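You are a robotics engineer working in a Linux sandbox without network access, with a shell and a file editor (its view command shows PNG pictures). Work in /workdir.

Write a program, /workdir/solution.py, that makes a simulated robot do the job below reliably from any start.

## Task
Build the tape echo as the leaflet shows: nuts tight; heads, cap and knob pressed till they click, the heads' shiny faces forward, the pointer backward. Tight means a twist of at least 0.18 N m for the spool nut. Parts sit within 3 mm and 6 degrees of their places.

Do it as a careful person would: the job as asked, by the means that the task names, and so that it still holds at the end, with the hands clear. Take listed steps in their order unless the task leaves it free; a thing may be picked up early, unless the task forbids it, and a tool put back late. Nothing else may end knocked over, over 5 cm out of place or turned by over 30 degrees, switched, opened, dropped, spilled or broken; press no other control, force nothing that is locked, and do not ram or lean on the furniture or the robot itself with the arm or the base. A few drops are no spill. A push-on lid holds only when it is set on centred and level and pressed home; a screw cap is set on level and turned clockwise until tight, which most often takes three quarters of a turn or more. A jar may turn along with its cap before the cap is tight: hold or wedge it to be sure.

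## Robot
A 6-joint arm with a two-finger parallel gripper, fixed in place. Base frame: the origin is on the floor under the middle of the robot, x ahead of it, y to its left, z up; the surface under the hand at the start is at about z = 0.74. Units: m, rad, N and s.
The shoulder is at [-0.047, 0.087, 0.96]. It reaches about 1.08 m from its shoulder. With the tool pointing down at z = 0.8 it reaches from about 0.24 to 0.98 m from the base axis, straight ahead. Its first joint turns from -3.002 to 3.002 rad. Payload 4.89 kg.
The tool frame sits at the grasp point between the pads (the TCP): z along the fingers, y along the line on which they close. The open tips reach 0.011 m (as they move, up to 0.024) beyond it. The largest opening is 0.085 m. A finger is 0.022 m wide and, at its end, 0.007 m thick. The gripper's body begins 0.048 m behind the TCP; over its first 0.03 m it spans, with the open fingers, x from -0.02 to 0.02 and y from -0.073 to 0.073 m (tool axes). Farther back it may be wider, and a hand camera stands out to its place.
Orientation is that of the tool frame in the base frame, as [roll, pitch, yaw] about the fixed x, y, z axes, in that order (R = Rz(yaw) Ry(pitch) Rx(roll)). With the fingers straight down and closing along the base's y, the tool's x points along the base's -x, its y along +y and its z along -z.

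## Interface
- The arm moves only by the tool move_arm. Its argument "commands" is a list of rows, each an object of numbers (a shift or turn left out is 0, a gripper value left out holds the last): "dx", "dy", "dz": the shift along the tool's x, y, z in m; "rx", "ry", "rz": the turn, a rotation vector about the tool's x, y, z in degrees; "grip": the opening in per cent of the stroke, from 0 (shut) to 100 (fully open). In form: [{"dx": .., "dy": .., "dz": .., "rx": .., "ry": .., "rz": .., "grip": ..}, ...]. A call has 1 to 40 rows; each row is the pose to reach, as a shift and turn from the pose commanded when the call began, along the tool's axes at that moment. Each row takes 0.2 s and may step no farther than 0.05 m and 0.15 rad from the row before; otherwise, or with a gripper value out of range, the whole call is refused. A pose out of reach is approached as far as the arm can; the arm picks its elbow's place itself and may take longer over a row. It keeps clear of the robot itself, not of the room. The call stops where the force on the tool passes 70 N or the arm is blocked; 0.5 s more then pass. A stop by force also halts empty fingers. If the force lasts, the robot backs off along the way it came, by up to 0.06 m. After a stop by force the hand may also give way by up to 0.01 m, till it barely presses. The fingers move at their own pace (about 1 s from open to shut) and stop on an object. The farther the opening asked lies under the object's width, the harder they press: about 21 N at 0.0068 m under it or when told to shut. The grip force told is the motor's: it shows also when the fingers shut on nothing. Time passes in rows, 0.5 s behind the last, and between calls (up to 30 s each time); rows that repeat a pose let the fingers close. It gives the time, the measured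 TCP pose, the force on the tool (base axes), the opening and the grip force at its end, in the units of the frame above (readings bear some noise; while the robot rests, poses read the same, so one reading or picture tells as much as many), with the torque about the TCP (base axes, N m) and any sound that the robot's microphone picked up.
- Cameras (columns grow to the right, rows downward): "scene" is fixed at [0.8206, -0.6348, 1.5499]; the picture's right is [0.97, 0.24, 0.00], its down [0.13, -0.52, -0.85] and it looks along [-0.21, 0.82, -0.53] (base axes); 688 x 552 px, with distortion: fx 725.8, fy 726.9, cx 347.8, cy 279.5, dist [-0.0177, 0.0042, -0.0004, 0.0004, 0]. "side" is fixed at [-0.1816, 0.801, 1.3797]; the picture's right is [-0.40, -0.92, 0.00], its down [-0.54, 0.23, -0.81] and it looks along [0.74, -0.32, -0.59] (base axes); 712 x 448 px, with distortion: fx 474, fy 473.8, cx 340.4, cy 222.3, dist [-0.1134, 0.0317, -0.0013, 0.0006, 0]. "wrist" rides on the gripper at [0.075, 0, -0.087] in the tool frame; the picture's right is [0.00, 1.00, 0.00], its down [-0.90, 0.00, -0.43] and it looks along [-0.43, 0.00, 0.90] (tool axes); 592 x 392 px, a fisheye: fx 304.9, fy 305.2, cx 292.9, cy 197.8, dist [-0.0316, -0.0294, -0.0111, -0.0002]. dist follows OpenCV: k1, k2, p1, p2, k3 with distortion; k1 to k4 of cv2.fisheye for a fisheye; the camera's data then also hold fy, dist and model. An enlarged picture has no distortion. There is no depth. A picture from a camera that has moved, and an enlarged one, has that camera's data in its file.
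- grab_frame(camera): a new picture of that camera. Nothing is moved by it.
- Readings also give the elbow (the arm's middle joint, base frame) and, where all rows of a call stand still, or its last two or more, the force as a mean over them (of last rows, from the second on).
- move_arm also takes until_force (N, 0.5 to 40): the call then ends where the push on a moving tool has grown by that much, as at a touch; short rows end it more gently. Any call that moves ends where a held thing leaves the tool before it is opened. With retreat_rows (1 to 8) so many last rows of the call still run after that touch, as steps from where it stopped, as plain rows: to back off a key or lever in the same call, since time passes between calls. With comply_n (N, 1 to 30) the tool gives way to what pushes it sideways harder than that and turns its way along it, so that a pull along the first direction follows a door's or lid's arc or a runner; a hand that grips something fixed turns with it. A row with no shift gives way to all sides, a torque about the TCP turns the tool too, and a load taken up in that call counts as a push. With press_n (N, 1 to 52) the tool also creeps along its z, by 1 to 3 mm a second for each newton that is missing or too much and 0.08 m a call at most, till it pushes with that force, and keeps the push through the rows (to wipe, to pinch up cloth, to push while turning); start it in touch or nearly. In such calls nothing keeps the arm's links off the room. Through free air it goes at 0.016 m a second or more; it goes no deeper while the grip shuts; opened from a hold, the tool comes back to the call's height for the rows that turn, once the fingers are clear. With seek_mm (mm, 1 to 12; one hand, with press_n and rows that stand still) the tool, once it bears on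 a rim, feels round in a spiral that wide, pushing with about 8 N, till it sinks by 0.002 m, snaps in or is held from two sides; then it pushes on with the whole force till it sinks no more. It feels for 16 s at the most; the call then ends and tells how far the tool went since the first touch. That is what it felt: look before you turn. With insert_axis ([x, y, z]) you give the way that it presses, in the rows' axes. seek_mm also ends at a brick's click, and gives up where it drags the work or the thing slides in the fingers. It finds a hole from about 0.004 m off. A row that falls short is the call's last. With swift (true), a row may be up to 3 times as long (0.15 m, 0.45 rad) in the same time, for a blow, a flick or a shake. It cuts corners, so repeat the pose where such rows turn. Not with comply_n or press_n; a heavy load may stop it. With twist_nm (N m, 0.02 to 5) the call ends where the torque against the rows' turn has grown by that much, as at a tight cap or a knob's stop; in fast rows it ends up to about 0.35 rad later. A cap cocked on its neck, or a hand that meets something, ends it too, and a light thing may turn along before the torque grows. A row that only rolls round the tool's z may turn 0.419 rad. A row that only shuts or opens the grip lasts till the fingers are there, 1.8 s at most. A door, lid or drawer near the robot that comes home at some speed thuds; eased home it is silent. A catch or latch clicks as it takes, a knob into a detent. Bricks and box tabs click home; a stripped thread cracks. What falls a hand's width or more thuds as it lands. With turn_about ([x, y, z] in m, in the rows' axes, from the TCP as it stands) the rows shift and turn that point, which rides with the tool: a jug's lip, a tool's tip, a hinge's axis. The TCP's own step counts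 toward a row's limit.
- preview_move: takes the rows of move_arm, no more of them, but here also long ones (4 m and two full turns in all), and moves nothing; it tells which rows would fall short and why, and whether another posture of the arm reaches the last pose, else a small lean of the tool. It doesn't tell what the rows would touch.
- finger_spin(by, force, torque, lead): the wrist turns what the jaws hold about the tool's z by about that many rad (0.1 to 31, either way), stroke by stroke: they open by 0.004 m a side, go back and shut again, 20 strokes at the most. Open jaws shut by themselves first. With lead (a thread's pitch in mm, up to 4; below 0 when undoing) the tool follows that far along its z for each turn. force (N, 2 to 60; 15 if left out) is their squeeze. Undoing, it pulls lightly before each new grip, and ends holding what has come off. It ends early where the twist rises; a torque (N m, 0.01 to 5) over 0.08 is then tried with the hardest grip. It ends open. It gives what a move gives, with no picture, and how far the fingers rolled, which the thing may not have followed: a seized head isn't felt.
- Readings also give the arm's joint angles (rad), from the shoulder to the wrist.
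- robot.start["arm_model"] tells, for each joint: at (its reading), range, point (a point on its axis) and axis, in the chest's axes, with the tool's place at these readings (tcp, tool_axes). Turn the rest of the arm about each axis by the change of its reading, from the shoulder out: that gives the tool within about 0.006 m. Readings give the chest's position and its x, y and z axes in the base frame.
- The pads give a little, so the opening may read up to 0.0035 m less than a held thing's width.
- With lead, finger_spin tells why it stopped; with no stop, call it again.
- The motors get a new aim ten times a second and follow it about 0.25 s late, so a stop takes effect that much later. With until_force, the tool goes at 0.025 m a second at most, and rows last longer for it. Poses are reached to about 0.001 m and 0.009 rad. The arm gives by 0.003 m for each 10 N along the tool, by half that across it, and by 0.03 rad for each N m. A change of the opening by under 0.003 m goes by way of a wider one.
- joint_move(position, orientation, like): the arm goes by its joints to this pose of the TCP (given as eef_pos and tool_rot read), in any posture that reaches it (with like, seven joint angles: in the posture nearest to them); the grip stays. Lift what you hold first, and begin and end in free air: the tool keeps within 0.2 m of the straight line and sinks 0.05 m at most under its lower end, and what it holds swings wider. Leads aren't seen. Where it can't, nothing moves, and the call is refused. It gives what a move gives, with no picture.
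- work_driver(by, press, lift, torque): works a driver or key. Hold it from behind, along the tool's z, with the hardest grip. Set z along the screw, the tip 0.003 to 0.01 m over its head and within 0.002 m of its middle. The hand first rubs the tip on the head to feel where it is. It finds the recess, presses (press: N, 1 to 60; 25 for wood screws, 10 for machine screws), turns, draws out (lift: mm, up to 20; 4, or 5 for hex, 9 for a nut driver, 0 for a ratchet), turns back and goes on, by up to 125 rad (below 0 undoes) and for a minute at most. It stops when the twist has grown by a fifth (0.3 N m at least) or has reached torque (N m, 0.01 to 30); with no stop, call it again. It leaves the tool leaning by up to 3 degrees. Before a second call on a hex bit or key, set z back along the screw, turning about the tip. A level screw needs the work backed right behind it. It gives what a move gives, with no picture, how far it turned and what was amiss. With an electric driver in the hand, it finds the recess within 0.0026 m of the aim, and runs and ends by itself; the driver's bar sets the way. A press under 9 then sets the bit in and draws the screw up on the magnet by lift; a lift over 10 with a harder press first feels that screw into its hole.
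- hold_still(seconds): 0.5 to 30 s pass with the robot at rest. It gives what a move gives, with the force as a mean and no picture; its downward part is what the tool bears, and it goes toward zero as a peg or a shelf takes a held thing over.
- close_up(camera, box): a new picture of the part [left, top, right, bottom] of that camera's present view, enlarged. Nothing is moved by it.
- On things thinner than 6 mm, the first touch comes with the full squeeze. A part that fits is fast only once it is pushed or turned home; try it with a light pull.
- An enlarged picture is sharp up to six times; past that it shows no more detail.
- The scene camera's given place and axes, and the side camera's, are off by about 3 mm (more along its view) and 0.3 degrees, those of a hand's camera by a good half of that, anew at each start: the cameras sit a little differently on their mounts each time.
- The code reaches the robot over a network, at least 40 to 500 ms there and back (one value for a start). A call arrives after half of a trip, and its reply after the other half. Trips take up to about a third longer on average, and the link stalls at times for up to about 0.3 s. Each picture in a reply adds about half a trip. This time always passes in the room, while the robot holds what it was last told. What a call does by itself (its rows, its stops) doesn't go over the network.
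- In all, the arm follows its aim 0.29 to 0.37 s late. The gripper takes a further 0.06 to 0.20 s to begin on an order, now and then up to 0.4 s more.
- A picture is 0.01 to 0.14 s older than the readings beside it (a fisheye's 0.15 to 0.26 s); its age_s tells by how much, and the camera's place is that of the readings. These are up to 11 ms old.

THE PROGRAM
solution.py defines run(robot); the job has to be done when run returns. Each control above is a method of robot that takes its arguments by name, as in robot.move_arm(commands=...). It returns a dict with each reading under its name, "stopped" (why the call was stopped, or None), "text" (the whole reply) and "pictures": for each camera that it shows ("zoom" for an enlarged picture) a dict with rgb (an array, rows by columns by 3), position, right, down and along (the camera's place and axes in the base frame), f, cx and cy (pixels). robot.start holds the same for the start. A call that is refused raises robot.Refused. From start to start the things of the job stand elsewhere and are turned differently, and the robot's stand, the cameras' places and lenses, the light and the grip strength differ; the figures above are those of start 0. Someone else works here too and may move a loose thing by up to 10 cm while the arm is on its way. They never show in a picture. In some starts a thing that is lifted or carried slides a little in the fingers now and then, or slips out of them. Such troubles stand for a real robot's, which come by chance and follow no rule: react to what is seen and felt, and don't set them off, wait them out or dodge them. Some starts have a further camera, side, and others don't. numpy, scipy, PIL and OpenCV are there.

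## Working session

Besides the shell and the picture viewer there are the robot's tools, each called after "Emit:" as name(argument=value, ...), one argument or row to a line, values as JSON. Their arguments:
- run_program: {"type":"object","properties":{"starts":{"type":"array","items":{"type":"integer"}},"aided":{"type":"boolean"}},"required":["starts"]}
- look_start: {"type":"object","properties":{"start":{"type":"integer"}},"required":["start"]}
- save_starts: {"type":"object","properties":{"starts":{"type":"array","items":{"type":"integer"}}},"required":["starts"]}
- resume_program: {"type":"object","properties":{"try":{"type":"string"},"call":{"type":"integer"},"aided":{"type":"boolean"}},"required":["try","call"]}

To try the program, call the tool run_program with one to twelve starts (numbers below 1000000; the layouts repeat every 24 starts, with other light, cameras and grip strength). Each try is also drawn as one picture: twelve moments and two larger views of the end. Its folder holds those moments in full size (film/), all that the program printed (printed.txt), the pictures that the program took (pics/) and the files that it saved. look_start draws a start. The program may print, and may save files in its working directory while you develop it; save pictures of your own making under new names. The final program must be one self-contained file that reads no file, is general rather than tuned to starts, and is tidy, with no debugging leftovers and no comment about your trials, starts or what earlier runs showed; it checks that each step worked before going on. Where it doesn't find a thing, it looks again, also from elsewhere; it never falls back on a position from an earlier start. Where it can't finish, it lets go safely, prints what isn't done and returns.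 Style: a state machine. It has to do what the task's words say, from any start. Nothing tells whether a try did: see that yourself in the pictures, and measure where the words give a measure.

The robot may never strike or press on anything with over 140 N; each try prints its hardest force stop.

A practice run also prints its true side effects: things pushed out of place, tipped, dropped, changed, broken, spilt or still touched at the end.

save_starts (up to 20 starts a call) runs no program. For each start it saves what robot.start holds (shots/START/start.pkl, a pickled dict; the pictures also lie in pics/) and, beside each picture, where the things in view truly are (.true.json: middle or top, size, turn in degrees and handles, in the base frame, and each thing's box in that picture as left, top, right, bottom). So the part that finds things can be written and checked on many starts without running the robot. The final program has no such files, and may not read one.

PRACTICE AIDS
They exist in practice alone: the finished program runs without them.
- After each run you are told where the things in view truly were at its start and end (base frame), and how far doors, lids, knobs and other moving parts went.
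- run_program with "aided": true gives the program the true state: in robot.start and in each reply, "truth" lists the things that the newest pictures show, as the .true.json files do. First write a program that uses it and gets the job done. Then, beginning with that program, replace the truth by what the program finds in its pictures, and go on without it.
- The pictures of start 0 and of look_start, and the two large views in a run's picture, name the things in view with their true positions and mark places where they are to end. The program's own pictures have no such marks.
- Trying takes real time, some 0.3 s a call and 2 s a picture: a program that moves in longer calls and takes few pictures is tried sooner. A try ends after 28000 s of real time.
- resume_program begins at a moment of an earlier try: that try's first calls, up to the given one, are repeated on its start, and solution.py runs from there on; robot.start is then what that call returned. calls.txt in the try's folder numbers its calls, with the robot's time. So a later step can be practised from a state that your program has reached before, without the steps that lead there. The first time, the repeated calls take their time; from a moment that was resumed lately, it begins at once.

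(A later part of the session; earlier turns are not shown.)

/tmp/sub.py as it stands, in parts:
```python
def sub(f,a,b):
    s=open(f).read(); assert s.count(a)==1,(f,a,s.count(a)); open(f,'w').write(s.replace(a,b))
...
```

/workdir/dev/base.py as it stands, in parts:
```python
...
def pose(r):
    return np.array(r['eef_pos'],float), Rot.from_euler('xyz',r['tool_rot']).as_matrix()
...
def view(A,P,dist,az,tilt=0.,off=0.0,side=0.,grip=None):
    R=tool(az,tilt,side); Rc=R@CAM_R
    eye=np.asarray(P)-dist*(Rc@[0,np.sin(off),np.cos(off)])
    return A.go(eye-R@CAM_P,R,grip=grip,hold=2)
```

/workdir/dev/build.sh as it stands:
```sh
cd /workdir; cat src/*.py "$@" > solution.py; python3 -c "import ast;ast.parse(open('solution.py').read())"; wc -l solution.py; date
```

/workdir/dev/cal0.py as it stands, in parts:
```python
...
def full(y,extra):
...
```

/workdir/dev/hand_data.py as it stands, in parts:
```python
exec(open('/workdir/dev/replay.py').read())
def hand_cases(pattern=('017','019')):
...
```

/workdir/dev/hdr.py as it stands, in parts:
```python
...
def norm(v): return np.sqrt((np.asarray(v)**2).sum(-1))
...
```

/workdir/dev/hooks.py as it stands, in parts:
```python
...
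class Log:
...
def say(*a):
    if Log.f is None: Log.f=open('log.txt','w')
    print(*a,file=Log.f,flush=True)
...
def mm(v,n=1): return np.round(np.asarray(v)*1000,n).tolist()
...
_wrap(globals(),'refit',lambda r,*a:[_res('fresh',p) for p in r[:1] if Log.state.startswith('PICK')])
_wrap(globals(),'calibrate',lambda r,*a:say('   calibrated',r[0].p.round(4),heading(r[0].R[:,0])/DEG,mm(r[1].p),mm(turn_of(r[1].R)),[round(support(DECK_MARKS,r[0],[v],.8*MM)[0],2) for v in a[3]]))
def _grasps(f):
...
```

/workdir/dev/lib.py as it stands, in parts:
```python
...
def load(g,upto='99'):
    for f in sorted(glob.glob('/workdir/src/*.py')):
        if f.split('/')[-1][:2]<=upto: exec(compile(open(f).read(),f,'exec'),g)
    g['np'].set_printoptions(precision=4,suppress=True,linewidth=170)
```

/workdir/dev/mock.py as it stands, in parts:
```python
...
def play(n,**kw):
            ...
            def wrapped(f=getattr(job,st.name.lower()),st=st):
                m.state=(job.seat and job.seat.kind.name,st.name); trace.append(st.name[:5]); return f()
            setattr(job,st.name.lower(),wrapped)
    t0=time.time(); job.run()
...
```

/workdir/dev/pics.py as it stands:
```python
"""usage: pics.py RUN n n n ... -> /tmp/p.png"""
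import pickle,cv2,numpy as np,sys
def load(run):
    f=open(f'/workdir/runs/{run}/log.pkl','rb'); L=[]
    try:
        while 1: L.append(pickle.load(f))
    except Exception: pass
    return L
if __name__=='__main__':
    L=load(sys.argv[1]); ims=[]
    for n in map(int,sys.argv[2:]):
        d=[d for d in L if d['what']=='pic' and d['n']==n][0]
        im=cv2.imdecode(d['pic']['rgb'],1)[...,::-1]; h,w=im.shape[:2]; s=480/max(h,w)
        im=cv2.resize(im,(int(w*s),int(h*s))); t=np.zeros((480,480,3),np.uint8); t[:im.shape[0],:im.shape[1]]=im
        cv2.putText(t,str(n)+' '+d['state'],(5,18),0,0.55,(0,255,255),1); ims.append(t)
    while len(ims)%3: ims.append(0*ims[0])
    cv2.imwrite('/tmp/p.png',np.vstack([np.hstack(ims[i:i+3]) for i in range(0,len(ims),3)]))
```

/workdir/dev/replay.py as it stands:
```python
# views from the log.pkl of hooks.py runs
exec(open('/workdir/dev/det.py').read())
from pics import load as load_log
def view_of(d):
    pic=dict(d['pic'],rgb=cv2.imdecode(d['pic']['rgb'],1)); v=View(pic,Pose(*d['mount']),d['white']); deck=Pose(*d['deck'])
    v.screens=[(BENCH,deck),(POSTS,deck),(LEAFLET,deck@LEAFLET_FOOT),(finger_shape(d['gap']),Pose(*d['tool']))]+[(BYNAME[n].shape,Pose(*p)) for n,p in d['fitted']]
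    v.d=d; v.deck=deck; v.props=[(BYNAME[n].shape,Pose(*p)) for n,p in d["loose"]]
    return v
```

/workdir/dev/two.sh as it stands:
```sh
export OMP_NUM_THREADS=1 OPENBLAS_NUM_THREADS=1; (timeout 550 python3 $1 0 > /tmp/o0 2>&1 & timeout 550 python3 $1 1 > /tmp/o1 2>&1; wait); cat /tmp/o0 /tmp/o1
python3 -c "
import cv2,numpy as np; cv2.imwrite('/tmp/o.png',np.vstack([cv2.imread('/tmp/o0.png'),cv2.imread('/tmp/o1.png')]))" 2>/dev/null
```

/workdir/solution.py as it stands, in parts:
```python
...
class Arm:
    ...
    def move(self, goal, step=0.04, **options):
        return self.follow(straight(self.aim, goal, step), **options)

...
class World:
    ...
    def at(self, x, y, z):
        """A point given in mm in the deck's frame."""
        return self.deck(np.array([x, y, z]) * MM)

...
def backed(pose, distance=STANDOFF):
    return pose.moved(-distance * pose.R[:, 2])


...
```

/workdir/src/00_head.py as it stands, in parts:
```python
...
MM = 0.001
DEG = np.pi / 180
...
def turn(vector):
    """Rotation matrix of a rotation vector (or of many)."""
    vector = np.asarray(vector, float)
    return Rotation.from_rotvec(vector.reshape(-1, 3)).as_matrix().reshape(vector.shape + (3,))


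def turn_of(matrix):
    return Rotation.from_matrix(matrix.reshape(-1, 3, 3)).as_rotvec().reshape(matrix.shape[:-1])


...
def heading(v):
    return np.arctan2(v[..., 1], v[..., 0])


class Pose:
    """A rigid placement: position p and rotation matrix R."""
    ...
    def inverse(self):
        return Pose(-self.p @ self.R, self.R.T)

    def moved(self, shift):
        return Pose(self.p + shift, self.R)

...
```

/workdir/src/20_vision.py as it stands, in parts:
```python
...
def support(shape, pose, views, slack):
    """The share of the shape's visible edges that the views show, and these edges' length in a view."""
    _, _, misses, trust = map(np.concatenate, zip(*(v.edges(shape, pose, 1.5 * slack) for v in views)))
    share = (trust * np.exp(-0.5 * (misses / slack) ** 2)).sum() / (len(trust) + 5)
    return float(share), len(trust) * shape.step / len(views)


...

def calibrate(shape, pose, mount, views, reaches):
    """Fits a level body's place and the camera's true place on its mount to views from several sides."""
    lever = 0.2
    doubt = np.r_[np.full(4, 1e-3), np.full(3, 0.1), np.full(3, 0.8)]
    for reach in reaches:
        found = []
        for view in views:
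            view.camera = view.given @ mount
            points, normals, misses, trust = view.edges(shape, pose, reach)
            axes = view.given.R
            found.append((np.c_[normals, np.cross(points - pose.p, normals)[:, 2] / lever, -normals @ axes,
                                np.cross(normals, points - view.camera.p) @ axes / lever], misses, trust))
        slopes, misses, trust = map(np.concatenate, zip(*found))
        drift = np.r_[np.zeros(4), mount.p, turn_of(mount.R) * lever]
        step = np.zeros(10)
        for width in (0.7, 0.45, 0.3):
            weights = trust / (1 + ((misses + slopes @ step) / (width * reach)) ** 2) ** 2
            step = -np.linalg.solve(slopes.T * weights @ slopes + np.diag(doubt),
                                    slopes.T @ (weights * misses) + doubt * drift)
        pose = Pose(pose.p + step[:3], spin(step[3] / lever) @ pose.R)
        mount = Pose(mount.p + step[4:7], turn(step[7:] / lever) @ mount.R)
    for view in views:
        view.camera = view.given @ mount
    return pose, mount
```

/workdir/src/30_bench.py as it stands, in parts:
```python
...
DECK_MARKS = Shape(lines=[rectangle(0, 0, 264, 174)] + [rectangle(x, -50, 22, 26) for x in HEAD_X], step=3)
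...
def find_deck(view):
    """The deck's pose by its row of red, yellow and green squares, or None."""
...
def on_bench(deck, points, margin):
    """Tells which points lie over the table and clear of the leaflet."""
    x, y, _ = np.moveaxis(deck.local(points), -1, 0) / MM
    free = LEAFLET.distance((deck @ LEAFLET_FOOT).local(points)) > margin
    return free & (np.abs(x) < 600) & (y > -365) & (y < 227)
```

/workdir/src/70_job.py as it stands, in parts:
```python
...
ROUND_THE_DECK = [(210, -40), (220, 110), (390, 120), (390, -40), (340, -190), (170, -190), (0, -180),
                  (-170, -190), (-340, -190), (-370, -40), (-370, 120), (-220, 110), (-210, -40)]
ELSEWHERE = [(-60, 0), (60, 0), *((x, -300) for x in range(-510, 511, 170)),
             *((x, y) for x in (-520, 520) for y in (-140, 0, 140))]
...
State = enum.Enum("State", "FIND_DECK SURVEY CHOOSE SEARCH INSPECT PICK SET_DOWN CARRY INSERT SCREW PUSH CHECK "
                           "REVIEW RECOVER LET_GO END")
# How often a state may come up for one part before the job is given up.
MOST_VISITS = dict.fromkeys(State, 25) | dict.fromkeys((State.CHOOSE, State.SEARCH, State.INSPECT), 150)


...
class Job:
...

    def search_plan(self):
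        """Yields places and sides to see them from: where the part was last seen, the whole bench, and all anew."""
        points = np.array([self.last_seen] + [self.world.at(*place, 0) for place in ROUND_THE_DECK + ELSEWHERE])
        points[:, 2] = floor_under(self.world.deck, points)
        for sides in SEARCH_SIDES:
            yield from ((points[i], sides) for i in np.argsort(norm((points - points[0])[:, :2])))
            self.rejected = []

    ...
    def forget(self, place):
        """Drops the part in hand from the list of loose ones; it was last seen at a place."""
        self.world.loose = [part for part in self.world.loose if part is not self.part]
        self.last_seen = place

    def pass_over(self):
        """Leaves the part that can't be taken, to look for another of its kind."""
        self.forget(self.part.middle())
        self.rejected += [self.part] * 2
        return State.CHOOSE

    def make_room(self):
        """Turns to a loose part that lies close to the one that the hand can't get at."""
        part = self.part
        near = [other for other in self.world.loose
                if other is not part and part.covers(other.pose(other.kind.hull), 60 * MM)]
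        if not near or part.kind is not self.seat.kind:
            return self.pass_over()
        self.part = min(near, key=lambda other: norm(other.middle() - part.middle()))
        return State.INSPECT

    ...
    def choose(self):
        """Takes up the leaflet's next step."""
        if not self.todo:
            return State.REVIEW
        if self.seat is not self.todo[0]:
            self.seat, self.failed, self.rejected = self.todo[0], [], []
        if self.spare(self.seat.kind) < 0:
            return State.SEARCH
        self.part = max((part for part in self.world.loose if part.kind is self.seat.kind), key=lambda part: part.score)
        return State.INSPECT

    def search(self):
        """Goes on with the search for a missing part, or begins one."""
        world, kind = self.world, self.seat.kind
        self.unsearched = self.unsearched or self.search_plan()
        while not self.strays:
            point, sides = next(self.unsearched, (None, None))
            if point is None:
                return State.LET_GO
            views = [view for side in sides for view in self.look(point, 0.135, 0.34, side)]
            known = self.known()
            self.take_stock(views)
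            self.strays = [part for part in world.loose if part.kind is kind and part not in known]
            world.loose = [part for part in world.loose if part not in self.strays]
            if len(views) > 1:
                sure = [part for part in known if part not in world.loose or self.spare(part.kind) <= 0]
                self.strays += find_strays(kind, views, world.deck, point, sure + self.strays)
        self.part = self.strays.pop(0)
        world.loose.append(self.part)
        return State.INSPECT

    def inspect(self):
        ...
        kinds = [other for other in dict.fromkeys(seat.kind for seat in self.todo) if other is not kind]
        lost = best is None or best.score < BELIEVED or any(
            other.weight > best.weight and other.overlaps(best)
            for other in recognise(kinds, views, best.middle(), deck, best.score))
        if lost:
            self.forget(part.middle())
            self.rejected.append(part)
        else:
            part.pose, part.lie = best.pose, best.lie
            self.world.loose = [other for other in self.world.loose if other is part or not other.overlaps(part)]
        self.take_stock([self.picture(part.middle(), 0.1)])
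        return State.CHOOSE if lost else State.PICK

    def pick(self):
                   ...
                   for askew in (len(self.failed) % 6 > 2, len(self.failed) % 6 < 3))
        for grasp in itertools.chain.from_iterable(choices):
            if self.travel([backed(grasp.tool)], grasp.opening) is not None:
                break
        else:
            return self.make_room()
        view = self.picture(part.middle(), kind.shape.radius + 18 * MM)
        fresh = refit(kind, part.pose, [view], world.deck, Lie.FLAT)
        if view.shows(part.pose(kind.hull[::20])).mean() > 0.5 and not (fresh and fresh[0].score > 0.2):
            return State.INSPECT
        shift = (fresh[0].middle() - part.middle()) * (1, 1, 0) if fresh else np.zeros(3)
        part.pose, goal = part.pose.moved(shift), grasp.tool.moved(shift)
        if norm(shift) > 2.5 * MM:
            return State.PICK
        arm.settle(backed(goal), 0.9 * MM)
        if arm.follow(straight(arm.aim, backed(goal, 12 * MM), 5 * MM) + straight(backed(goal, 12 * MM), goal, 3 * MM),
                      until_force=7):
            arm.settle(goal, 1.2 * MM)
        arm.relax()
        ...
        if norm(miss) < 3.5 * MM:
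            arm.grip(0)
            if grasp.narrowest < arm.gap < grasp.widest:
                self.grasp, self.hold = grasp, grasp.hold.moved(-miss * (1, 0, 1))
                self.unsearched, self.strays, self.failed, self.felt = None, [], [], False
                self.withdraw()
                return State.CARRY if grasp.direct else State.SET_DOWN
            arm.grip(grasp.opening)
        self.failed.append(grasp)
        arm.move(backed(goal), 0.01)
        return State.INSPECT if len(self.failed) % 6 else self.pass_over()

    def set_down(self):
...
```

```bash
cd /workdir; grep -H calibrated runs/02[2-6]*/log.txt | sed 's/runs.//; s/.log.txt: *calibrated//' | awk '{$5=sprintf("%.2f",$5); print}' | cut -c1-150
```

```text
022_start24 [0.6042 0.5045 0.8016] -44.95 [-0.2, 1.1, 2.8] [1.0, 0.2, -2.1] [0.94, 0.83, 0.89, 0.89, 0.94, 0.89]
022_start25 [0.5682 0.5411 0.802 0.00 -44.980812693592895 [-1.3, -0.5, -1.7] [2.4, -0.9, -2.3] [0.96, 0.86, 0.92, 0.93, 0.95, 0.9]
022_start26 [0.6407 0.4698 0.802 0.00 -45.108323055186226 [0.1, 0.4, -3.0] [-0.6, 2.7, 2.4] [0.94, 0.91, 0.9, 0.9, 0.92, 0.9]
022_start27 [0.6761 0.505 0.802 0.00 -45.147669102410745 [-0.8, -0.3, 2.1] [-1.3, -2.2, 4.0] [0.94, 0.92, 0.9, 0.93, 0.87, 0.92]
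022_start28 [0.6748 0.4354 0.8022] -45.11 [-3.5, 2.3, -2.7] [2.7, 1.5, -1.6] [0.95, 0.92, 0.75, 0.92, 0.95, 0.92]
022_start29 [0.6041 0.5045 0.8021] -45.15 [-0.2, 0.8, 0.4] [1.6, -1.5, 1.4] [0.95, 0.91, 0.89, 0.9, 0.85, 0.93]
022_start30 [0.6746 0.5057 0.8017] -45.08 [-1.6, -1.3, -3.8] [-5.1, -0.7, 3.0] [0.97, 0.92, 0.86, 0.93, 0.95, 0.92]
022_start31 [0.8158 0.2221 0.8012] -45.04 [1.1, -0.2, 1.2] [-0.2, -1.7, 0.5] [0.96, 0.87, 0.92, 0.92, 0.94, 0.91]
023_start32 [0.639 0.4705 0.8018] -45.02 [-0.2, 0.0, 3.3] [-1.8, -0.7, 2.3] [0.96, 0.89, 0.91, 0.93, 0.94, 0.92]
023_start33 [0.6754 0.3649 0.8016] -44.99 [2.6, -1.3, 0.6] [-1.6, -2.1, 0.9] [0.96, 0.88, 0.93, 0.93, 0.95, 0.92]
023_start34 [0.6396 0.4703 0.8013] -45.02 [0.5, -1.2, 1.6] [3.8, 0.9, 1.8] [0.96, 0.91, 0.92, 0.92, 0.91, 0.89]
023_start35 [ 0.4355 -0.5336 0.80 -135.1151499282682 [-0.4, -0.9, 0.4] [1.5, -0.8, 1.4] [0.97, 0.93, 0.88, 0.92, 0.95, 0.92]
023_start36 [0.6052 0.5051 0.8013] -45.22 [-2.1, -0.9, 3.7] [-2.4, -1.1, 2.4] [0.96, 0.88, 0.89, 0.9, 0.94, 0.91]
023_start37 [0.605 0.5064 0.8019] -45.17 [1.9, 0.2, 2.6] [2.8, 1.4, 1.0] [0.96, 0.93, 0.91, 0.93, 0.93, 0.92]
023_start38 [0.7462 0.4348 0.8015] -44.75 [0.4, -1.2, 0.8] [0.6, 4.1, 1.0] [0.96, 0.87, 0.93, 0.9, 0.95, 0.88]
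023_start39 [0.6391 0.47 0.8022] -44.86 [0.4, -1.6, -0.6] [3.3, 1.7, -3.7] [0.95, 0.81, 0.85, 0.92, 0.95, 0.92]
023_start40 [0.6037 0.5054 0.8021] -45.09 [0.2, -1.5, 0.4] [2.2, -1.1, 1.8] [0.96, 0.91, 0.91, 0.92, 0.93, 0.93]
023_start41 [0.6762 0.4343 0.8017] -45.17 [1.5, 0.2, -1.3] [-3.5, -1.3, 1.8] [0.95, 0.91, 0.87, 0.93, 0.92, 0.9]
023_start42 [0.6043 0.5061 0.801 0.00 -44.786921991414125 [0.1, 1.2, 0.8] [-3.5, -1.4, -1.1] [0.93, 0.79, 0.91, 0.89, 0.93, 0.9]
023_start43 [0.6046 0.5767 0.8015] -44.96 [0.7, -1.2, 0.2] [-1.3, -1.4, 0.3] [0.94, 0.86, 0.92, 0.9, 0.94, 0.91]
024_start44 [ 0.7858 -0.1203 0.80 -90.1235908574909 [0.5, 1.3, -1.0] [4.1, -2.9, 0.7] [0.95, 0.92, 0.9, 0.89, 0.94, 0.92]
024_start45 [0.7099 0.3991 0.8016] -45.10 [-0.9, -0.6, -0.9] [-1.9, 1.0, 3.5] [0.96, 0.87, 0.92, 0.92, 0.95, 0.89]
024_start46 [ 0.6351 -0.2203 0.80 ] -90.13658589727548 [2.3, -0.5, 0.5] [-1.8, 1.7, 3.0] [0.93, 0.89, 0.89, 0.91, 0.92, 0.87]
024_start47 [0.7454 0.4354 0.8004] -44.90 [-1.1, 0.1, 0.4] [-2.7, 1.5, 3.8] [0.97, 0.84, 0.92, 0.92, 0.95, 0.89]
024_start48 [0.6035 0.5056 0.8017] -44.90 [-0.5, -0.2, 0.6] [-0.3, -0.6, -0.1] [0.96, 0.91, 0.88, 0.89, 0.95, 0.9]
024_start49 [0.5694 0.5401 0.8015] -45.10 [1.0, -1.5, -0.8] [0.4, -2.4, -0.5] [0.95, 0.86, 0.92, 0.9, 0.94, 0.91]
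024_start50 [0.6398 0.4711 0.8015] -44.92 [0.3, -1.0, -0.3] [0.3, 0.5, -1.3] [0.97, 0.91, 0.91, 0.88, 0.95, 0.9]
024_start51 [0.6758 0.5052 0.8015] -45.01 [1.3, 0.1, -0.1] [1.3, 1.6, -0.1] [0.96, 0.9, 0.91, 0.91, 0.94, 0.84]
024_start52 [0.675 0.4343 0.8016] -45.01 [0.1, -1.8, -3.5] [1.1, -0.7, 1.5] [0.97, 0.9, 0.91, 0.93, 0.95, 0.9]
024_start53 [0.6047 0.5047 0.8012] -44.84 [-0.4, -1.5, -0.6] [-0.0, 1.1, 1.5] [0.94, 0.86, 0.9, 0.91, 0.95, 0.91]
024_start54 [0.6754 0.5054 0.8018] -45.07 [-0.3, 0.2, -0.6] [-0.7, -1.5, -0.4] [0.96, 0.87, 0.92, 0.91, 0.95, 0.9]
024_start55 [0.8173 0.2226 0.8011] -45.08 [0.2, -0.2, 1.8] [1.9, -0.3, 0.3] [0.97, 0.85, 0.89, 0.93, 0.95, 0.92]
025_start56 [0.6397 0.4693 0.8025] -45.05 [0.1, 0.8, 1.5] [1.6, -5.3, -2.9] [0.91, 0.85, 0.87, 0.89, 0.91, 0.87]
025_start57 [0.6755 0.3635 0.8018] -44.99 [-1.4, 1.0, -0.6] [1.6, 1.5, -0.6] [0.92, 0.83, 0.91, 0.9, 0.94, 0.87]
025_start58 [0.6402 0.4707 0.801 0.00 -44.8883141254262 [-0.4, -1.0, -2.9] [-0.6, 0.3, 0.1] [0.96, 0.83, 0.89, 0.92, 0.95, 0.89]
025_start59 [ 0.4354 -0.5336 0.80 -135.11817580110096 [-0.0, 3.1, 1.3] [-1.9, -0.7, 0.3] [0.97, 0.89, 0.87, 0.93, 0.93, 0.93]
025_start60 [0.6033 0.5065 0.8031] -44.93 [-0.4, 1.0, -1.6] [-2.3, 0.1, -3.7] [0.93, 0.87, 0.77, 0.91, 0.93, 0.92]
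025_start61 [0.6041 0.5061 0.802 0.00 -45.001920601591266 [1.7, -0.1, -0.2] [-0.3, -2.9, 1.8] [0.95, 0.91, 0.91, 0.89, 0.93, 0.92]
025_start62 [0.7464 0.4339 0.8013] -45.10 [1.1, 0.7, -0.1] [-2.4, -0.1, 0.7] [0.95, 0.91, 0.88, 0.91, 0.94, 0.9]
025_start63 [0.6396 0.4694 0.8019] -45.23 [0.0, 1.5, -0.7] [2.0, -1.5, 1.5] [0.96, 0.93, 0.91, 0.93, 0.93, 0.86]
025_start64 [0.6041 0.5056 0.8018] -45.20 [1.0, -0.4, 2.2] [-2.7, 1.4, 0.9] [0.95, 0.92, 0.89, 0.9, 0.92, 0.87]
025_start65 [0.6753 0.4353 0.8019] -45.09 [-0.2, 0.4, -1.3] [-0.7, -0.0, 1.6] [0.95, 0.89, 0.88, 0.85, 0.94, 0.91]
025_start66 [0.605 0.5044 0.8003] -45.08 [-2.1, -1.4, -2.9] [-1.3, 2.9, 1.5] [0.89, 0.82, 0.85, 0.91, 0.94, 0.91]
025_start67 [0.6049 0.5757 0.8015] -45.38 [1.5, -0.8, 0.0] [-0.3, -1.6, 2.2] [0.96, 0.91, 0.92, 0.92, 0.95, 0.92]
026_start68 [ 0.7846 -0.1193 0.80 -90.06655278472422 [1.3, -1.2, -1.8] [0.5, -2.2, -2.1] [0.96, 0.91, 0.89, 0.92, 0.94, 0.91]
026_start69 [0.711 0.3986 0.8017] -45.23 [-2.0, -0.8, 0.8] [3.0, -2.5, 3.3] [0.95, 0.92, 0.9, 0.92, 0.86, 0.83]
026_start70 [ 0.6344 -0.2199 0.80 -89.94720204512096 [0.6, -1.1, -1.3] [-3.7, -2.1, 2.6] [0.96, 0.92, 0.9, 0.91, 0.94, 0.91]
026_start71 [0.7469 0.4342 0.8008] -45.05 [-2.3, -1.4, -1.9] [-4.1, -0.3, 3.6] [0.97, 0.9, 0.88, 0.91, 0.95, 0.9]
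026_start72 [0.6041 0.5054 0.8017] -44.86 [-0.9, -0.1, 3.0] [-2.6, -2.7, 0.6] [0.97, 0.93, 0.86, 0.93, 0.95, 0.91]
026_start73 [0.5687 0.5407 0.8012] -44.75 [-0.4, 0.5, -0.5] [-1.5, 0.5, 0.4] [0.96, 0.85, 0.9, 0.91, 0.94, 0.91]
026_start74 [0.6402 0.4703 0.8015] -45.06 [-1.5, 0.6, -3.6] [-2.6, -0.1, 2.6] [0.97, 0.87, 0.87, 0.93, 0.95, 0.89]
026_start75 [0.6759 0.5058 0.8013] -44.90 [-0.4, -1.3, -3.0] [-1.2, -2.6, -0.0] [0.97, 0.87, 0.92, 0.93, 0.95, 0.91]
026_start76 [0.6759 0.4353 0.8016] -44.94 [0.0, -1.1, 0.8] [1.7, -0.1, 0.8] [0.97, 0.93, 0.88, 0.9, 0.95, 0.91]
026_start77 [0.6049 0.5068 0.8003] -44.95 [-3.7, -1.2, 3.4] [-4.3, 8.1, 2.0] [0.89, 0.52, 0.15, 0.1, 0.58, 0.35]
026_start78 [0.675 0.5053 0.8015] -44.97 [-1.2, -0.3, -1.7] [0.2, -0.9, 1.0] [0.92, 0.9, 0.74, 0.91, 0.93, 0.92]
026_start79 [0.818 0.2223 0.8006] -44.84 [-1.1, -1.4, -0.2] [-1.2, -0.3, 1.5] [0.96, 0.88, 0.87, 0.93, 0.88, 0.91]
```

```bash
cd /workdir; awk '/^INSPECT capstan/{p=1} p' runs/026_start78/log.txt | head -75 | cut -c1-190
```

```text
INSPECT capstan sleeve [real 1680 s, robot 910 s]
    913.5 move_ comma=8 -> [308.9, -15.0, 68.3] F [-0.05, -0.22, 0.17] Tz -0.03 gap 85.2 g 0.0 q6 -0.10 
    picture 116
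   recognise FLAT capstan sleeve sc 0.69 w 0.419 at [303.4, -27.0, -41.0] tilt 0.0 yaw 44.9
    picture 117
PICK capstan sleeve [real 1690 s, robot 914 s]
   grasp direct True askew False tool tilt 0 tip [-0.0, 0.0, 4.0] width 16.0 open 28.0 goal [303.4, -27.0, -22.0]
    921.0 move_ comma=7 -> [303.1, -25.9, 28.3] F [-0.27, -0.19, 0.2] Tz -0.01 gap 28.6 g 0.2 q6 -0.19 
    picture 118
   fresh FLAT capstan sleeve sc 0.78 w 0.473 at [303.6, -27.2, -41.0] tilt 0.0 yaw 45.6
    922.4 move_ comma=1 -> [303.5, -27.8, 27.9] F [0.8, -0.2, -0.1] Tz -0.01 gap 28.6 g 0.0 q6 -0.19 
    925.7 move_ comma=12 until=7 -> [303.3, -27.8, -22.1] F [-0.2, 1.3, -0.5] Tz 0.0 gap 28.6 g 0.1 q6 -0.19 
    927.1 move_ comma=1 -> [303.3, -27.8, -21.8] F [0.02, 0.07, 0.16] Tz 0.0 gap 15.3 g 36.2 q6 -0.19 
    929.1 move_ comma=6 -> [304.1, -28.3, 27.2] F [0.6, 0.3, 0.2] Tz 0.0 gap 0.1 g 15.2 q6 -0.19 
RECOVER capstan sleeve [real 1705 s, robot 929 s]
    930.1 move_ comma=2 -> [303.9, -28.2, 26.9] F [-1.11, 0.48, 0.31] Tz 0.02 gap 0.1 g 28.4 q6 -0.19 stopped in row 1: the held thing left the tool; the commanded pose is now the measured o
    931.5 move_ comma=1 -> [303.9, -28.2, 26.9] F [0.02, -0.13, 0.02] Tz -0.02 gap 20.1 g 0.0 q6 -0.19 
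CHOOSE capstan sleeve [real 1707 s, robot 932 s]
INSPECT capstan sleeve [real 1707 s, robot 932 s]
    picture 119
CHOOSE capstan sleeve [real 1708 s, robot 932 s]
SEARCH capstan sleeve [real 1708 s, robot 932 s]
    940.4 move_ comma=33 -> [-509.8, 115.3, 161.2] F [-0.02, -0.06, -0.17] Tz 0.0 gap 84.7 g 0.1 q6 -0.47 
    picture 120
    942.4 move_ comma=4 -> [-509.9, 115.4, 161.2] F [-0.07, 0.09, 0.08] Tz 0.0 gap 84.7 g 0.0 q6 -0.47 
    picture 121
   found FLAT pinch roller sc 0.36 w 0.222 at [-579.9, 170.7, -46.5] tilt 90.0 yaw -125.4
    952.9 move_ comma=24 -> [-418.0, 82.1, 160.6] F [0.01, -0.12, -0.3] Tz 0.01 gap 84.7 g 0.2 q6 2.28 
    picture 122
    955.5 move_ comma=7 -> [-460.4, 39.6, 161.1] F [-0.01, -0.03, 0.31] Tz -0.01 gap 84.7 g 0.1 q6 2.90 
    picture 123
   found FLAT capstan sleeve sc 0.48 w 0.261 at [-587.8, 63.4, -54.0] tilt 90.0 yaw -92.8
   found FLAT speed knob sc 0.35 w 0.216 at [-586.3, 168.9, -53.0] tilt 180.0 yaw -115.0
INSPECT capstan sleeve [real 1753 s, robot 956 s]
    964.7 move_ comma=7 -> [-532.2, 5.5, 19.5] F [-0.27, 0.08, -0.36] Tz 0.01 gap 84.7 g 0.0 q6 2.72 
    picture 124
   recognise FLAT capstan sleeve sc 0.18 w 0.098 at [-589.6, 78.9, -54.0] tilt 90.0 yaw 90.9
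   recognise FLAT capstan sleeve sc 0.17 w 0.092 at [-589.7, 77.9, -54.0] tilt 90.0 yaw -7.1
    968.4 move_ comma=11 -> [-506.0, 64.9, 20.4] F [0.12, 0.23, 0.21] Tz 0.01 gap 84.7 g 0.1 q6 1.82 
    picture 125
   recognise LODG capstan sleeve sc 0.27 w 0.126 at [-589.1, 83.5, -55.5] tilt 144.8 yaw -159.7
   recognise FLAT capstan sleeve sc 0.23 w 0.123 at [-588.7, 80.5, -54.0] tilt 90.0 yaw -90.8
    975.6 move_ comma=8 -> [-506.0, 64.8, 21.2] F [-0.12, 0.1, 0.44] Tz -0.02 gap 84.7 g 0.0 q6 1.82 
    picture 126
   recognise LODG capstan sleeve sc 0.34 w 0.165 at [-588.0, 71.6, -52.1] tilt 143.3 yaw -21.9
   recognise LODG capstan sleeve sc 0.31 w 0.146 at [-588.9, 83.3, -55.2] tilt 145.0 yaw -159.7
    picture 127
   found FLAT pinch roller sc 0.37 w 0.230 at [-582.6, 169.3, -46.5] tilt 90.0 yaw -162.0
   found FLAT capstan sleeve sc 0.34 w 0.190 at [-588.3, 142.4, -54.0] tilt 90.0 yaw -93.8
PICK capstan sleeve [real 1790 s, robot 976 s]
   grasp direct False askew False tool tilt 34 tip [-0.8, -0.6, 2.0] width 16.0 open 24.0 goal [-574.7, 71.0, -27.1]
    990.7 move_ comma=20 -> [-549.9, 60.4, 14.4] F [-0.16, -0.12, 0.0] Tz -0.01 gap 24.4 g 0.0 q6 0.07 
    picture 128
   fresh FLAT capstan sleeve sc 0.08 w 0.044 at [-587.7, 72.1, -52.1] tilt 143.3 yaw -16.8
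INSPECT capstan sleeve [real 1798 s, robot 991 s]
    997.1 move_ comma=20 -> [-519.1, 32.1, 22.4] F [0.05, 0.02, 0.14] Tz 0.05 gap 85.1 g 0.2 q6 2.41 
    picture 129
   recognise FLAT capstan sleeve sc 0.21 w 0.114 at [-589.0, 79.9, -54.0] tilt 90.0 yaw 30.1
   recognise FLAT capstan sleeve sc 0.17 w 0.093 at [-587.1, 79.0, -53.0] tilt 0.0 yaw 45.0
    999.6 move_ comma=5 -> [-510.6, 51.5, 22.1] F [-0.15, 0.01, 0.02] Tz 0.0 gap 85.1 g 0.0 q6 2.12 
    picture 130
   recognise FLAT capstan sleeve sc 0.23 w 0.123 at [-588.7, 80.6, -54.0] tilt 90.0 yaw 90.5
   recognise LODG capstan sleeve sc 0.25 w 0.109 at [-589.7, 62.5, -58.5] tilt 85.2 yaw 179.0
    1006.7 move_ comma=4 -> [-510.7, 51.5, 22.1] F [-0.07, -0.14, -0.1] Tz -0.02 gap 85.1 g 0.0 q6 2.12 
    picture 131
   recognise LODG capstan sleeve sc 0.35 w 0.169 at [-588.8, 71.2, -54.8] tilt 141.7 yaw -21.3
   recognise FLAT capstan sleeve sc 0.24 w 0.132 at [-588.6, 80.7, -54.0] tilt 90.0 yaw -145.5
    picture 132
   found FLAT pinch roller sc 0.43 w 0.268 at [-588.0, 167.9, -46.5] tilt 90.0 yaw 25.3
PICK capstan sleeve [real 1838 s, robot 1007 s]
   grasp direct False askew False tool tilt 33 tip [-0.8, -0.6, 2.0] width 16.0 open 21.0 goal [-575.7, 71.5, -29.6]
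    1023.7 move_ comma=20 -> [-551.2, 63.8, 11.3] F [0.09, -0.16, 0.04] Tz 0.01 gap 21.3 g 0.0 q6 0.07 
    picture 133
   fresh FLAT capstan sleeve sc 0.09 w 0.047 at [-587.0, 71.7, -54.8] tilt 141.7 yaw -4.4
INSPECT capstan sleeve [real 1844 s, robot 1024 s]
```

```bash
cd /workdir; cat > dev/only_deck.py <<'EOF'

def prepare(job,robot):
    job.survey=lambda: State.END
    job.todo=[]
EOF
sh dev/build.sh dev/hooks.py dev/only_deck.py; python3 dev/pics.py 026_start78 123 126 128 2>&1 | tail -2; cat > /tmp/vis.py <<'EOF'
import glob,collections,re
mx=collections.defaultdict(list)
for f in sorted(glob.glob('/workdir/runs/02[2-6]*/log.txt')):
    if 'Not done' in open(f.replace('log.txt','printed.txt')).read(): continue
    c=collections.Counter(l.split('[')[0].strip() for l in open(f) if l[0]!=' ')
    for k,n in c.items():
        n/= 3 if 'guide' in k else 2 if 'nut' in k else 1
        mx[k.split()[0]].append(n)
for k,v in mx.items(): print(k,[round(x,1) for x in sorted(v)[-5:]])
EOF
python3 /tmp/vis.py
```

```text
2025 solution.py
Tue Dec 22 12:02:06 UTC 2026
FIND_DECK [1.0, 1.0, 1.0, 1.0, 1.0]
SURVEY [1.0, 1.0, 1.0, 1.0, 1.0]
CHOOSE [10.0, 11.0, 11.0, 11.0, 35.0]
INSPECT [11.0, 12.0, 12.0, 13.0, 38.0]
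PICK [6.0, 6.0, 6.0, 6.0, 6.0]
SET_DOWN [3.0, 3.0, 3.0, 4.0, 4.0]
CARRY [2.0, 2.0, 2.0, 3.0, 3.0]
INSERT [1.0, 1.0, 1.0, 2.0, 2.0]
CHECK [2.0, 2.0, 3.0, 3.0, 3.0]
SCREW [1.0, 1.0, 1.0, 1.0, 1.0]
REVIEW [1.0, 1.0, 1.0, 1.0, 1.0]
RECOVER [2.0, 2.0, 2.0, 3.0, 3.0]
SEARCH [7.0, 7.0, 7.5, 8.0, 29.0]
```

Emit:
run_program(
  starts=[77],
)

```text
start 77: the program ran to its end; ended at 24 s after 13 calls; force stops 0; side effects: none; picture: runs/027_start77/film.png
truly, at the start (base frame, m): head cover middle [0.41, 0.693, 0.766], turned -45.0 degrees; guide roller middle [0.852, 0.32, 0.76], turned 119.0 degrees; guide roller middle [0.895, 0.205, 0.748], turned 80.0 degrees; guide roller middle [0.794, 0.292, 0.76], turned -135.0 degrees; capstan sleeve middle [0.923, 0.272, 0.749], turned 4.0 degrees; pinch roller middle [0.916, 0.354, 0.756], turned -69.0 degrees; full spool middle [0.412, 0.851, 0.755], turned 170.0 degrees; empty spool middle [0.658, 0.26, 0.746], turned 136.0 degrees; erase head middle [0.323, 0.745, 0.762], turned 46.0 degrees; record head middle [0.531, 0.811, 0.75], turned -139.0 degrees; play head middle [0.532, 0.387, 0.75], turned 36.0 degrees; roller cap middle [0.743, 0.24, 0.759], turned -161.0 degrees; spool nut middle [0.325, 0.638, 0.758], turned -105.0 degrees; spool nut middle [0.532, 0.32, 0.746], turned 66.0 degrees; speed knob middle [0.684, 0.202, 0.749], turned -128.0 degrees
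truly, at the end (base frame, m): head cover middle [0.41, 0.693, 0.766], turned -45.0 degrees; guide roller middle [0.852, 0.32, 0.76], turned 119.0 degrees; guide roller middle [0.895, 0.205, 0.748], turned 80.0 degrees; guide roller middle [0.794, 0.292, 0.76], turned -135.0 degrees; capstan sleeve middle [0.923, 0.272, 0.749], turned 4.0 degrees; pinch roller middle [0.916, 0.354, 0.756], turned -69.0 degrees; full spool middle [0.412, 0.851, 0.755], turned 170.0 degrees; empty spool middle [0.658, 0.26, 0.746], turned 136.0 degrees; erase head middle [0.323, 0.745, 0.762], turned 46.0 degrees; record head middle [0.531, 0.811, 0.75], turned -139.0 degrees; play head middle [0.532, 0.387, 0.75], turned 36.0 degrees; roller cap middle [0.743, 0.24, 0.759], turned -161.0 degrees; spool nut middle [0.325, 0.638, 0.758], turned -105.0 degrees; spool nut middle [0.532, 0.32, 0.746], turned 66.0 degrees; speed knob middle [0.684, 0.202, 0.749], turned -128.0 degrees; tape echo deck middle [0.605, 0.506, 0.793], turned -45.0 degrees
FIND_DECK real 23 s
```

View /tmp/p.png

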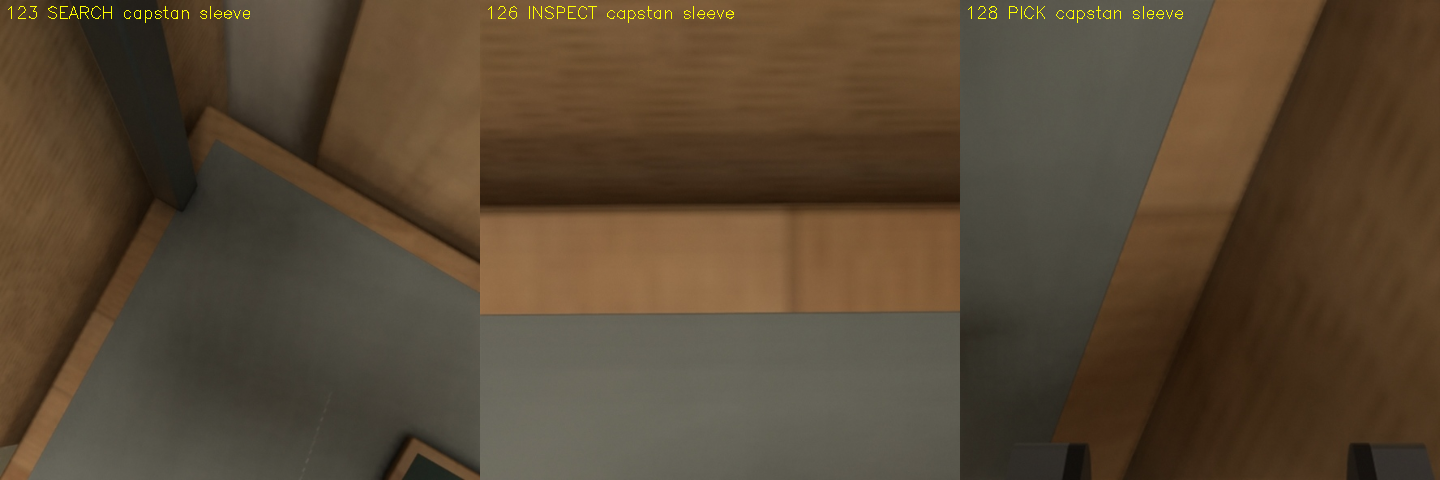

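```bash
cd /workdir; grep calibrated runs/027_start77/log.txt; sh dev/build.sh; ls runs/02[56]*/log.pkl | wc -l; cat > dev/cal_data.py <<'EOF'
exec(open('/workdir/dev/replay.py').read())
import pickle
out=[]
for run in ['/workdir/runs/027_start77']+sorted(glob.glob('/workdir/runs/02[56]*')):
    if not os.path.exists(run+'/log.pkl'): continue
    f=open(run+'/log.pkl','rb'); ds=[]
    while len(ds)<6:
        d=pickle.load(f)
        if d['what']=='pic': ds.append(d)
    out.append((run[-11:],ds))
pickle.dump(out,open('/tmp/cal.pkl','wb'))
EOF
python3 dev/cal_data.py; cat > /tmp/c77.py <<'EOF'
exec(open('/workdir/dev/replay.py').read())
import pickle
run,ds=pickle.load(open('/tmp/cal.pkl','rb'))[0]
views=[view_of(d) for d in ds]; deck=views[1].deck
for v in views: v.screens=v.screens[3:]
print('first deck',deck.p,heading(deck.R[:,0])/DEG)
def rep(t,r): print(t,r[0].p.round(4),(r[1].p/MM).round(1),(turn_of(r[1].R)/MM).round(1),[round(support(DECK_MARKS,r[0],[v],.8*MM)[0],2) for v in views])
reaches = np.array([5, 4, 3, 2, 1.2, 0.8, 0.6, 0.5]) * MM
t0=time.time(); rep('plain',calibrate(DECK_MARKS,deck,Pose(),views,reaches)); print(time.time()-t0)
rep('long',calibrate(DECK_MARKS,deck,Pose(),views,np.r_[np.array([9,8,7,6,5])*MM,reaches]))
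for x in (-4,0,4):
  for y in (-4,0,4):
    m=Pose((x*MM,y*MM,0)); rep((x,y),calibrate(DECK_MARKS,deck.moved(views[0].given.R@m.p),m,views,reaches))
EOF
python3 /tmp/c77.py
```

```text
   calibrated [0.6046 0.5045 0.8009] -44.978575186923926 [-0.0, 0.8, 3.2] [-3.2, 3.7, -1.3] [0.95, 0.89, 0.79, 0.89, 0.95, 0.91]
1943 solution.py
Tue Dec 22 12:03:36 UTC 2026
23
first deck [0.6055 0.5086 0.8021] -45.11173411437052
plain [0.6048 0.5048 0.8005] [-0.6  0.3  3.6] [-3.4  5.7 -3.6] [0.95, 0.8, 0.59, 0.83, 0.95, 0.91]
0.05896258354187012
long [0.6045 0.5043 0.8011] [0.4 1.1 3. ] [-3.2  2.   2.9] [0.95, 0.9, 0.89, 0.91, 0.93, 0.91]
(-4, -4) [0.6059 0.5122 0.7981] [-3.  -5.8  5.4] [-3.9 -0.2 -0.3] [0.94, 0.32, 0.06, 0.22, 0.16, 0.54]
(-4, 0) [0.6044 0.5096 0.7993] [-5.4 -2.5  4.9] [-2.4  6.7  2.8] [0.94, 0.39, 0.16, 0.24, 0.63, 0.25]
(-4, 4) [0.6041 0.5079 0.7967] [-2.9  0.7  8.6] [ 3.   3.8 -1. ] [0.94, 0.27, 0.08, 0.51, 0.28, 0.73]
(0, -4) [0.6063 0.5092 0.8034] [-0.7 -2.7  1. ] [-0.6  0.  -0.8] [0.95, 0.18, 0.16, 0.17, 0.26, 0.53]
(0, 0) [0.6048 0.5048 0.8005] [-0.6  0.3  3.6] [-3.4  5.7 -3.6] [0.95, 0.8, 0.59, 0.83, 0.95, 0.91]
(0, 4) [0.6045 0.5043 0.8011] [0.4 1.1 3. ] [-3.2  2.   2.9] [0.95, 0.9, 0.89, 0.91, 0.93, 0.91]
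(4, -4) [0.6123 0.5094 0.797 ] [ 3.6 -6.6  7.7] [ 1.7  0.1 -1.5] [0.95, 0.2, 0.16, 0.24, 0.08, 0.28]
(4, 0) [0.6082 0.5049 0.7988] [ 2.1 -3.9  3.9] [-8.8  3.8  2.1] [0.91, 0.44, 0.05, 0.15, 0.22, 0.53]
(4, 4) [0.6045 0.5043 0.8011] [0.4 1.1 3. ] [-3.2  2.   2.9] [0.95, 0.9, 0.89, 0.91, 0.93, 0.91]
```

```bash
cd /workdir; cat > dev/cal_test.py <<'EOF'
exec(open('/workdir/dev/replay.py').read())
import pickle
rng=np.random.default_rng(int(sys.argv[1])); res=collections.defaultdict(list)
old = np.array([5, 4, 3, 2, 1.2, 0.8, 0.6, 0.5]) * MM
new = np.geomspace(9, 0.5, 20) * MM
for run,ds in pickle.load(open('/tmp/cal.pkl','rb'))[int(sys.argv[1])::2]:
    views=[view_of(d) for d in ds]; deck=views[1].deck
    for v in views: v.screens=v.screens[3:]
    def go(deck,m,reaches):
        r=calibrate(DECK_MARKS,deck,m,views,reaches); return (support(DECK_MARKS,r[0],views,.8*MM)[0],*r,min(support(DECK_MARKS,r[0],[v],.8*MM)[0] for v in views))
    def multi(deck,reaches): return max((go(deck.moved(views[0].given.R@(x,y,0)*MM),Pose((x*MM,y*MM,0)),reaches) for x in (0,-4,4) for y in (0,-4,4)),key=lambda r:r[0])
    T=multi(deck,new); true=[v.given@T[2] for v in views]
    for i in range(6):
        e=Pose(rng.normal(size=3)*(2.2,2.2,3.3)*MM,turn(rng.normal(size=3)*4.5e-3))
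        for v,t in zip(views,true): v.camera=v.given=t@e.inverse()
        d=find_deck(views[0]) or deck
        for k,r in (('old',go(d,Pose(),old)),('new',go(d,Pose(),new)),('multi',multi(d,new))):
            res[k].append((norm(r[1].p-T[1].p)/MM,norm(r[2].p-e.p)/MM,r[0],r[3]))
for k,v in res.items():
    v=np.array(v); bad=v[:,0]>.6; print(k,len(v),'bad',bad.sum(),'med err',np.median(v[:,:2],0).round(2),'max good',v[~bad,:2].max(0).round(2),'min support good',v[~bad,2:].min(0).round(2),'bad',v[bad].round(2).tolist()[:8])
EOF
time sh dev/two.sh dev/cal_test.py
```

```text
old 72 bad 21 med err [0.31 0.48] max good [0.59 1.04] min support good [0.9  0.67] bad [[7.95, 8.01, 0.62, 0.21], [2.79, 4.87, 0.65, 0.36], [7.03, 6.94, 0.52, 0.21], [9.6, 7.0, 0.52, 0.24], [2.93, 2.68, 0.68, 0.28], [4.13, 4.2, 0.65, 0.39], [4.03, 6.01, 0.57, 0.35], [4.58, 2.61, 0.64, 0.34]]
new 72 bad 8 med err [0.18 0.39] max good [0.56 1.14] min support good [0.9  0.63] bad [[7.31, 7.41, 0.54, 0.22], [6.96, 7.31, 0.54, 0.22], [0.93, 1.1, 0.9, 0.74], [0.93, 1.02, 0.91, 0.84], [0.64, 1.14, 0.91, 0.8], [8.03, 5.89, 0.57, 0.26], [0.8, 0.98, 0.93, 0.86], [0.62, 1.15, 0.9, 0.79]]
multi 72 bad 5 med err [0.17 0.36] max good [0.55 1.12] min support good [0.9  0.63] bad [[0.92, 1.09, 0.9, 0.75], [0.93, 1.02, 0.91, 0.84], [0.64, 1.14, 0.91, 0.8], [0.8, 0.98, 0.93, 0.86], [0.62, 1.14, 0.9, 0.78]]
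old 72 bad 18 med err [0.19 0.31] max good [0.55 0.98] min support good [0.83 0.7 ] bad [[6.37, 3.61, 0.59, 0.36], [6.48, 4.76, 0.57, 0.14], [4.01, 3.58, 0.65, 0.08], [0.65, 1.0, 0.89, 0.7], [10.97, 11.65, 0.41, 0.15], [8.82, 10.39, 0.47, 0.11], [4.62, 3.9, 0.61, 0.34], [4.35, 5.44, 0.65, 0.32]]
new 72 bad 6 med err [0.16 0.29] max good [0.58 0.9 ] min support good [0.89 0.72] bad [[0.66, 1.01, 0.89, 0.7], [9.45, 9.35, 0.38, 0.06], [1.26, 6.16, 0.62, 0.33], [4.26, 4.91, 0.66, 0.32], [0.63, 0.97, 0.93, 0.88], [3.64, 5.02, 0.6, 0.29]]
multi 72 bad 3 med err [0.15 0.27] max good [0.58 0.89] min support good [0.89 0.72] bad [[0.66, 1.01, 0.89, 0.7], [0.82, 1.31, 0.93, 0.89], [0.63, 0.97, 0.93, 0.88]]
real	2m20.195s
user	4m36.319s
sys	0m0.538s
```

```bash
cd /workdir; cp -r src /tmp/src_026; cat > /tmp/e4.py <<'EOF'
exec(open('/tmp/sub.py').read())
f='src/20_vision.py'
sub(f,'''def calibrate(shape, pose, mount, views, reaches):
    """Fits a level body's place and the camera's true place on its mount to views from several sides."""
    lever = 0.2
    doubt = np.r_[np.full(4, 1e-3), np.full(3, 0.1), np.full(3, 0.8)]
    for reach in reaches:
''','''def align(shape, pose, mount, views):
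    """Fits a level body's place and the camera's true place on its mount to views from several sides.

    Gives the share of the body's edges that the views then show, its pose and the mount's.
    """
    lever = 0.2
    doubt = np.r_[np.full(4, 1e-3), np.full(3, 0.1), np.full(3, 0.8)]
    for reach in np.geomspace(9, 0.5, 20) * MM:
''')
sub(f,'''        view.camera = view.given @ mount
    return pose, mount
''','''        view.camera = view.given @ mount
    return support(shape, pose, views, 0.8 * MM)[0], pose, mount


def calibrate(shape, pose, views):
    """The best alignment from several guesses at the mount; each leaves the body where the first view has it."""
    guesses = np.array(list(itertools.product((0, -4, 4), (0, -4, 4), [0]))) * MM
    return max((align(shape, pose.moved(views[0].given.R @ guess), Pose(guess), views) for guess in guesses),
               key=lambda outcome: outcome[0])
''')
sub('src/30_bench.py','(np.abs(x) < 600)','(np.abs(x) < 570)')
f='src/70_job.py'
sub(f,'''        reaches = np.array([5, 4, 3, 2, 1.2, 0.8, 0.6, 0.5]) * MM
        world.deck, mount = calibrate(DECK_MARKS, world.deck, self.mount, views, reaches)
        if support(DECK_MARKS, world.deck, views, 0.8 * MM)[0] < 0.3:
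''','''        share, world.deck, mount = calibrate(DECK_MARKS, world.deck, views)
        if share < max(0.4, 0.85 - 0.07 * self.visits[None, State.FIND_DECK]):
''')
sub(f,'''    def search_plan(self):
        """Yields places and sides to see them from: where the part was last seen, the whole bench, and all anew."""
        points = np.array([self.last_seen] + [self.world.at(*place, 0) for place in ROUND_THE_DECK + ELSEWHERE])
''','''    def search_plan(self, start):
        """Yields places and sides to see them from: a start, the whole bench from there outward, and all anew."""
        points = np.array([start] + [self.world.at(*place, 0) for place in ROUND_THE_DECK + ELSEWHERE])
''')
sub(f,'''        """Drops the part in hand from the list of loose ones; it was last seen at a place."""
        self.world.loose = [part for part in self.world.loose if part is not self.part]
        self.last_seen = place
''','''        """Drops the part from the loose ones; a search, unless one is due already, will begin at its last place."""
        self.world.loose = [part for part in self.world.loose if part is not self.part]
        self.last_seen, self.unsearched = place, self.unsearched or self.search_plan(place)
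''')
sub(f,'''    def make_room(self):
''','''    def missed(self, grasp):
        """Notes a grasp that came to nothing. A part that was not clearly seen is passed over sooner."""
        self.failed.append(grasp)
        return State.INSPECT if len(self.failed) % (6 if self.part.score > 0.5 else 3) else self.pass_over()

    def make_room(self):
''')
sub(f,'''            self.seat, self.failed, self.rejected = self.todo[0], [], []
''','''            self.seat, self.unsearched, self.failed, self.rejected = self.todo[0], None, [], []
''')
sub(f,"self.unsearched or self.search_plan()","self.unsearched or self.search_plan(world.deck.p)")
sub(f,'''            part.pose, part.lie = best.pose, best.lie
''','''            part.pose, part.lie, part.score = best.pose, best.lie, best.score
''')
sub(f,'''fresh[0].score > 0.2):
            return State.INSPECT
''','''fresh[0].score > 0.2):
            return self.missed(grasp)
''')
sub(f,'''        self.failed.append(grasp)
        arm.move(backed(goal), 0.01)
        return State.INSPECT if len(self.failed) % 6 else self.pass_over()
''','''        arm.move(backed(goal), 0.01)
        return self.missed(grasp)
''')
sub(f,'''MOST_VISITS = dict.fromkeys(State, 25) | dict.fromkeys((State.CHOOSE, State.SEARCH, State.INSPECT), 150)
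''','''MOST_VISITS = (dict.fromkeys(State, 25) | dict.fromkeys((State.CHOOSE, State.SEARCH, State.INSPECT), 150)
               | {State.PICK: 40, State.INSERT: 8})
''')
f='dev/hooks.py'
sub(f,"say('   calibrated',r[0].p.round(4),heading(r[0].R[:,0])/DEG,mm(r[1].p),mm(turn_of(r[1].R)),[round(support(DECK_MARKS,r[0],[v],.8*MM)[0],2) for v in a[3]])","say('   calibrated',r[1].p.round(4),round(heading(r[1].R[:,0])/DEG,2),mm(r[2].p),mm(turn_of(r[2].R)),round(r[0],2))")
sub(f,"                return f()\n","                if time.time()-Log.t0>3300: print('PRACTICE CUT'); return State.END\n                return f()\n")
EOF
python3 /tmp/e4.py; grep -n "search_plan\|calibrate" dev/mock.py dev/exp.py; awk 'length>120' src/*.py; sh dev/build.sh; python3 -m pyflakes solution.py 2>&1 | head
```

```text
dev/mock.py:80:    G['find_deck']=lambda v:m.w.deck; G['calibrate']=lambda sh,pose,mount,*a:(pose,mount); G['support']=lambda *a:(1,1)
dev/exp.py:7:    carry,let_go,search_plan=job.carry,job.let_go,job.search_plan
dev/exp.py:24:    job.search_plan=lambda:itertools.islice(search_plan(),22)
1957 solution.py
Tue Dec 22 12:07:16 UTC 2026
python3.13: No module named pyflakes
```

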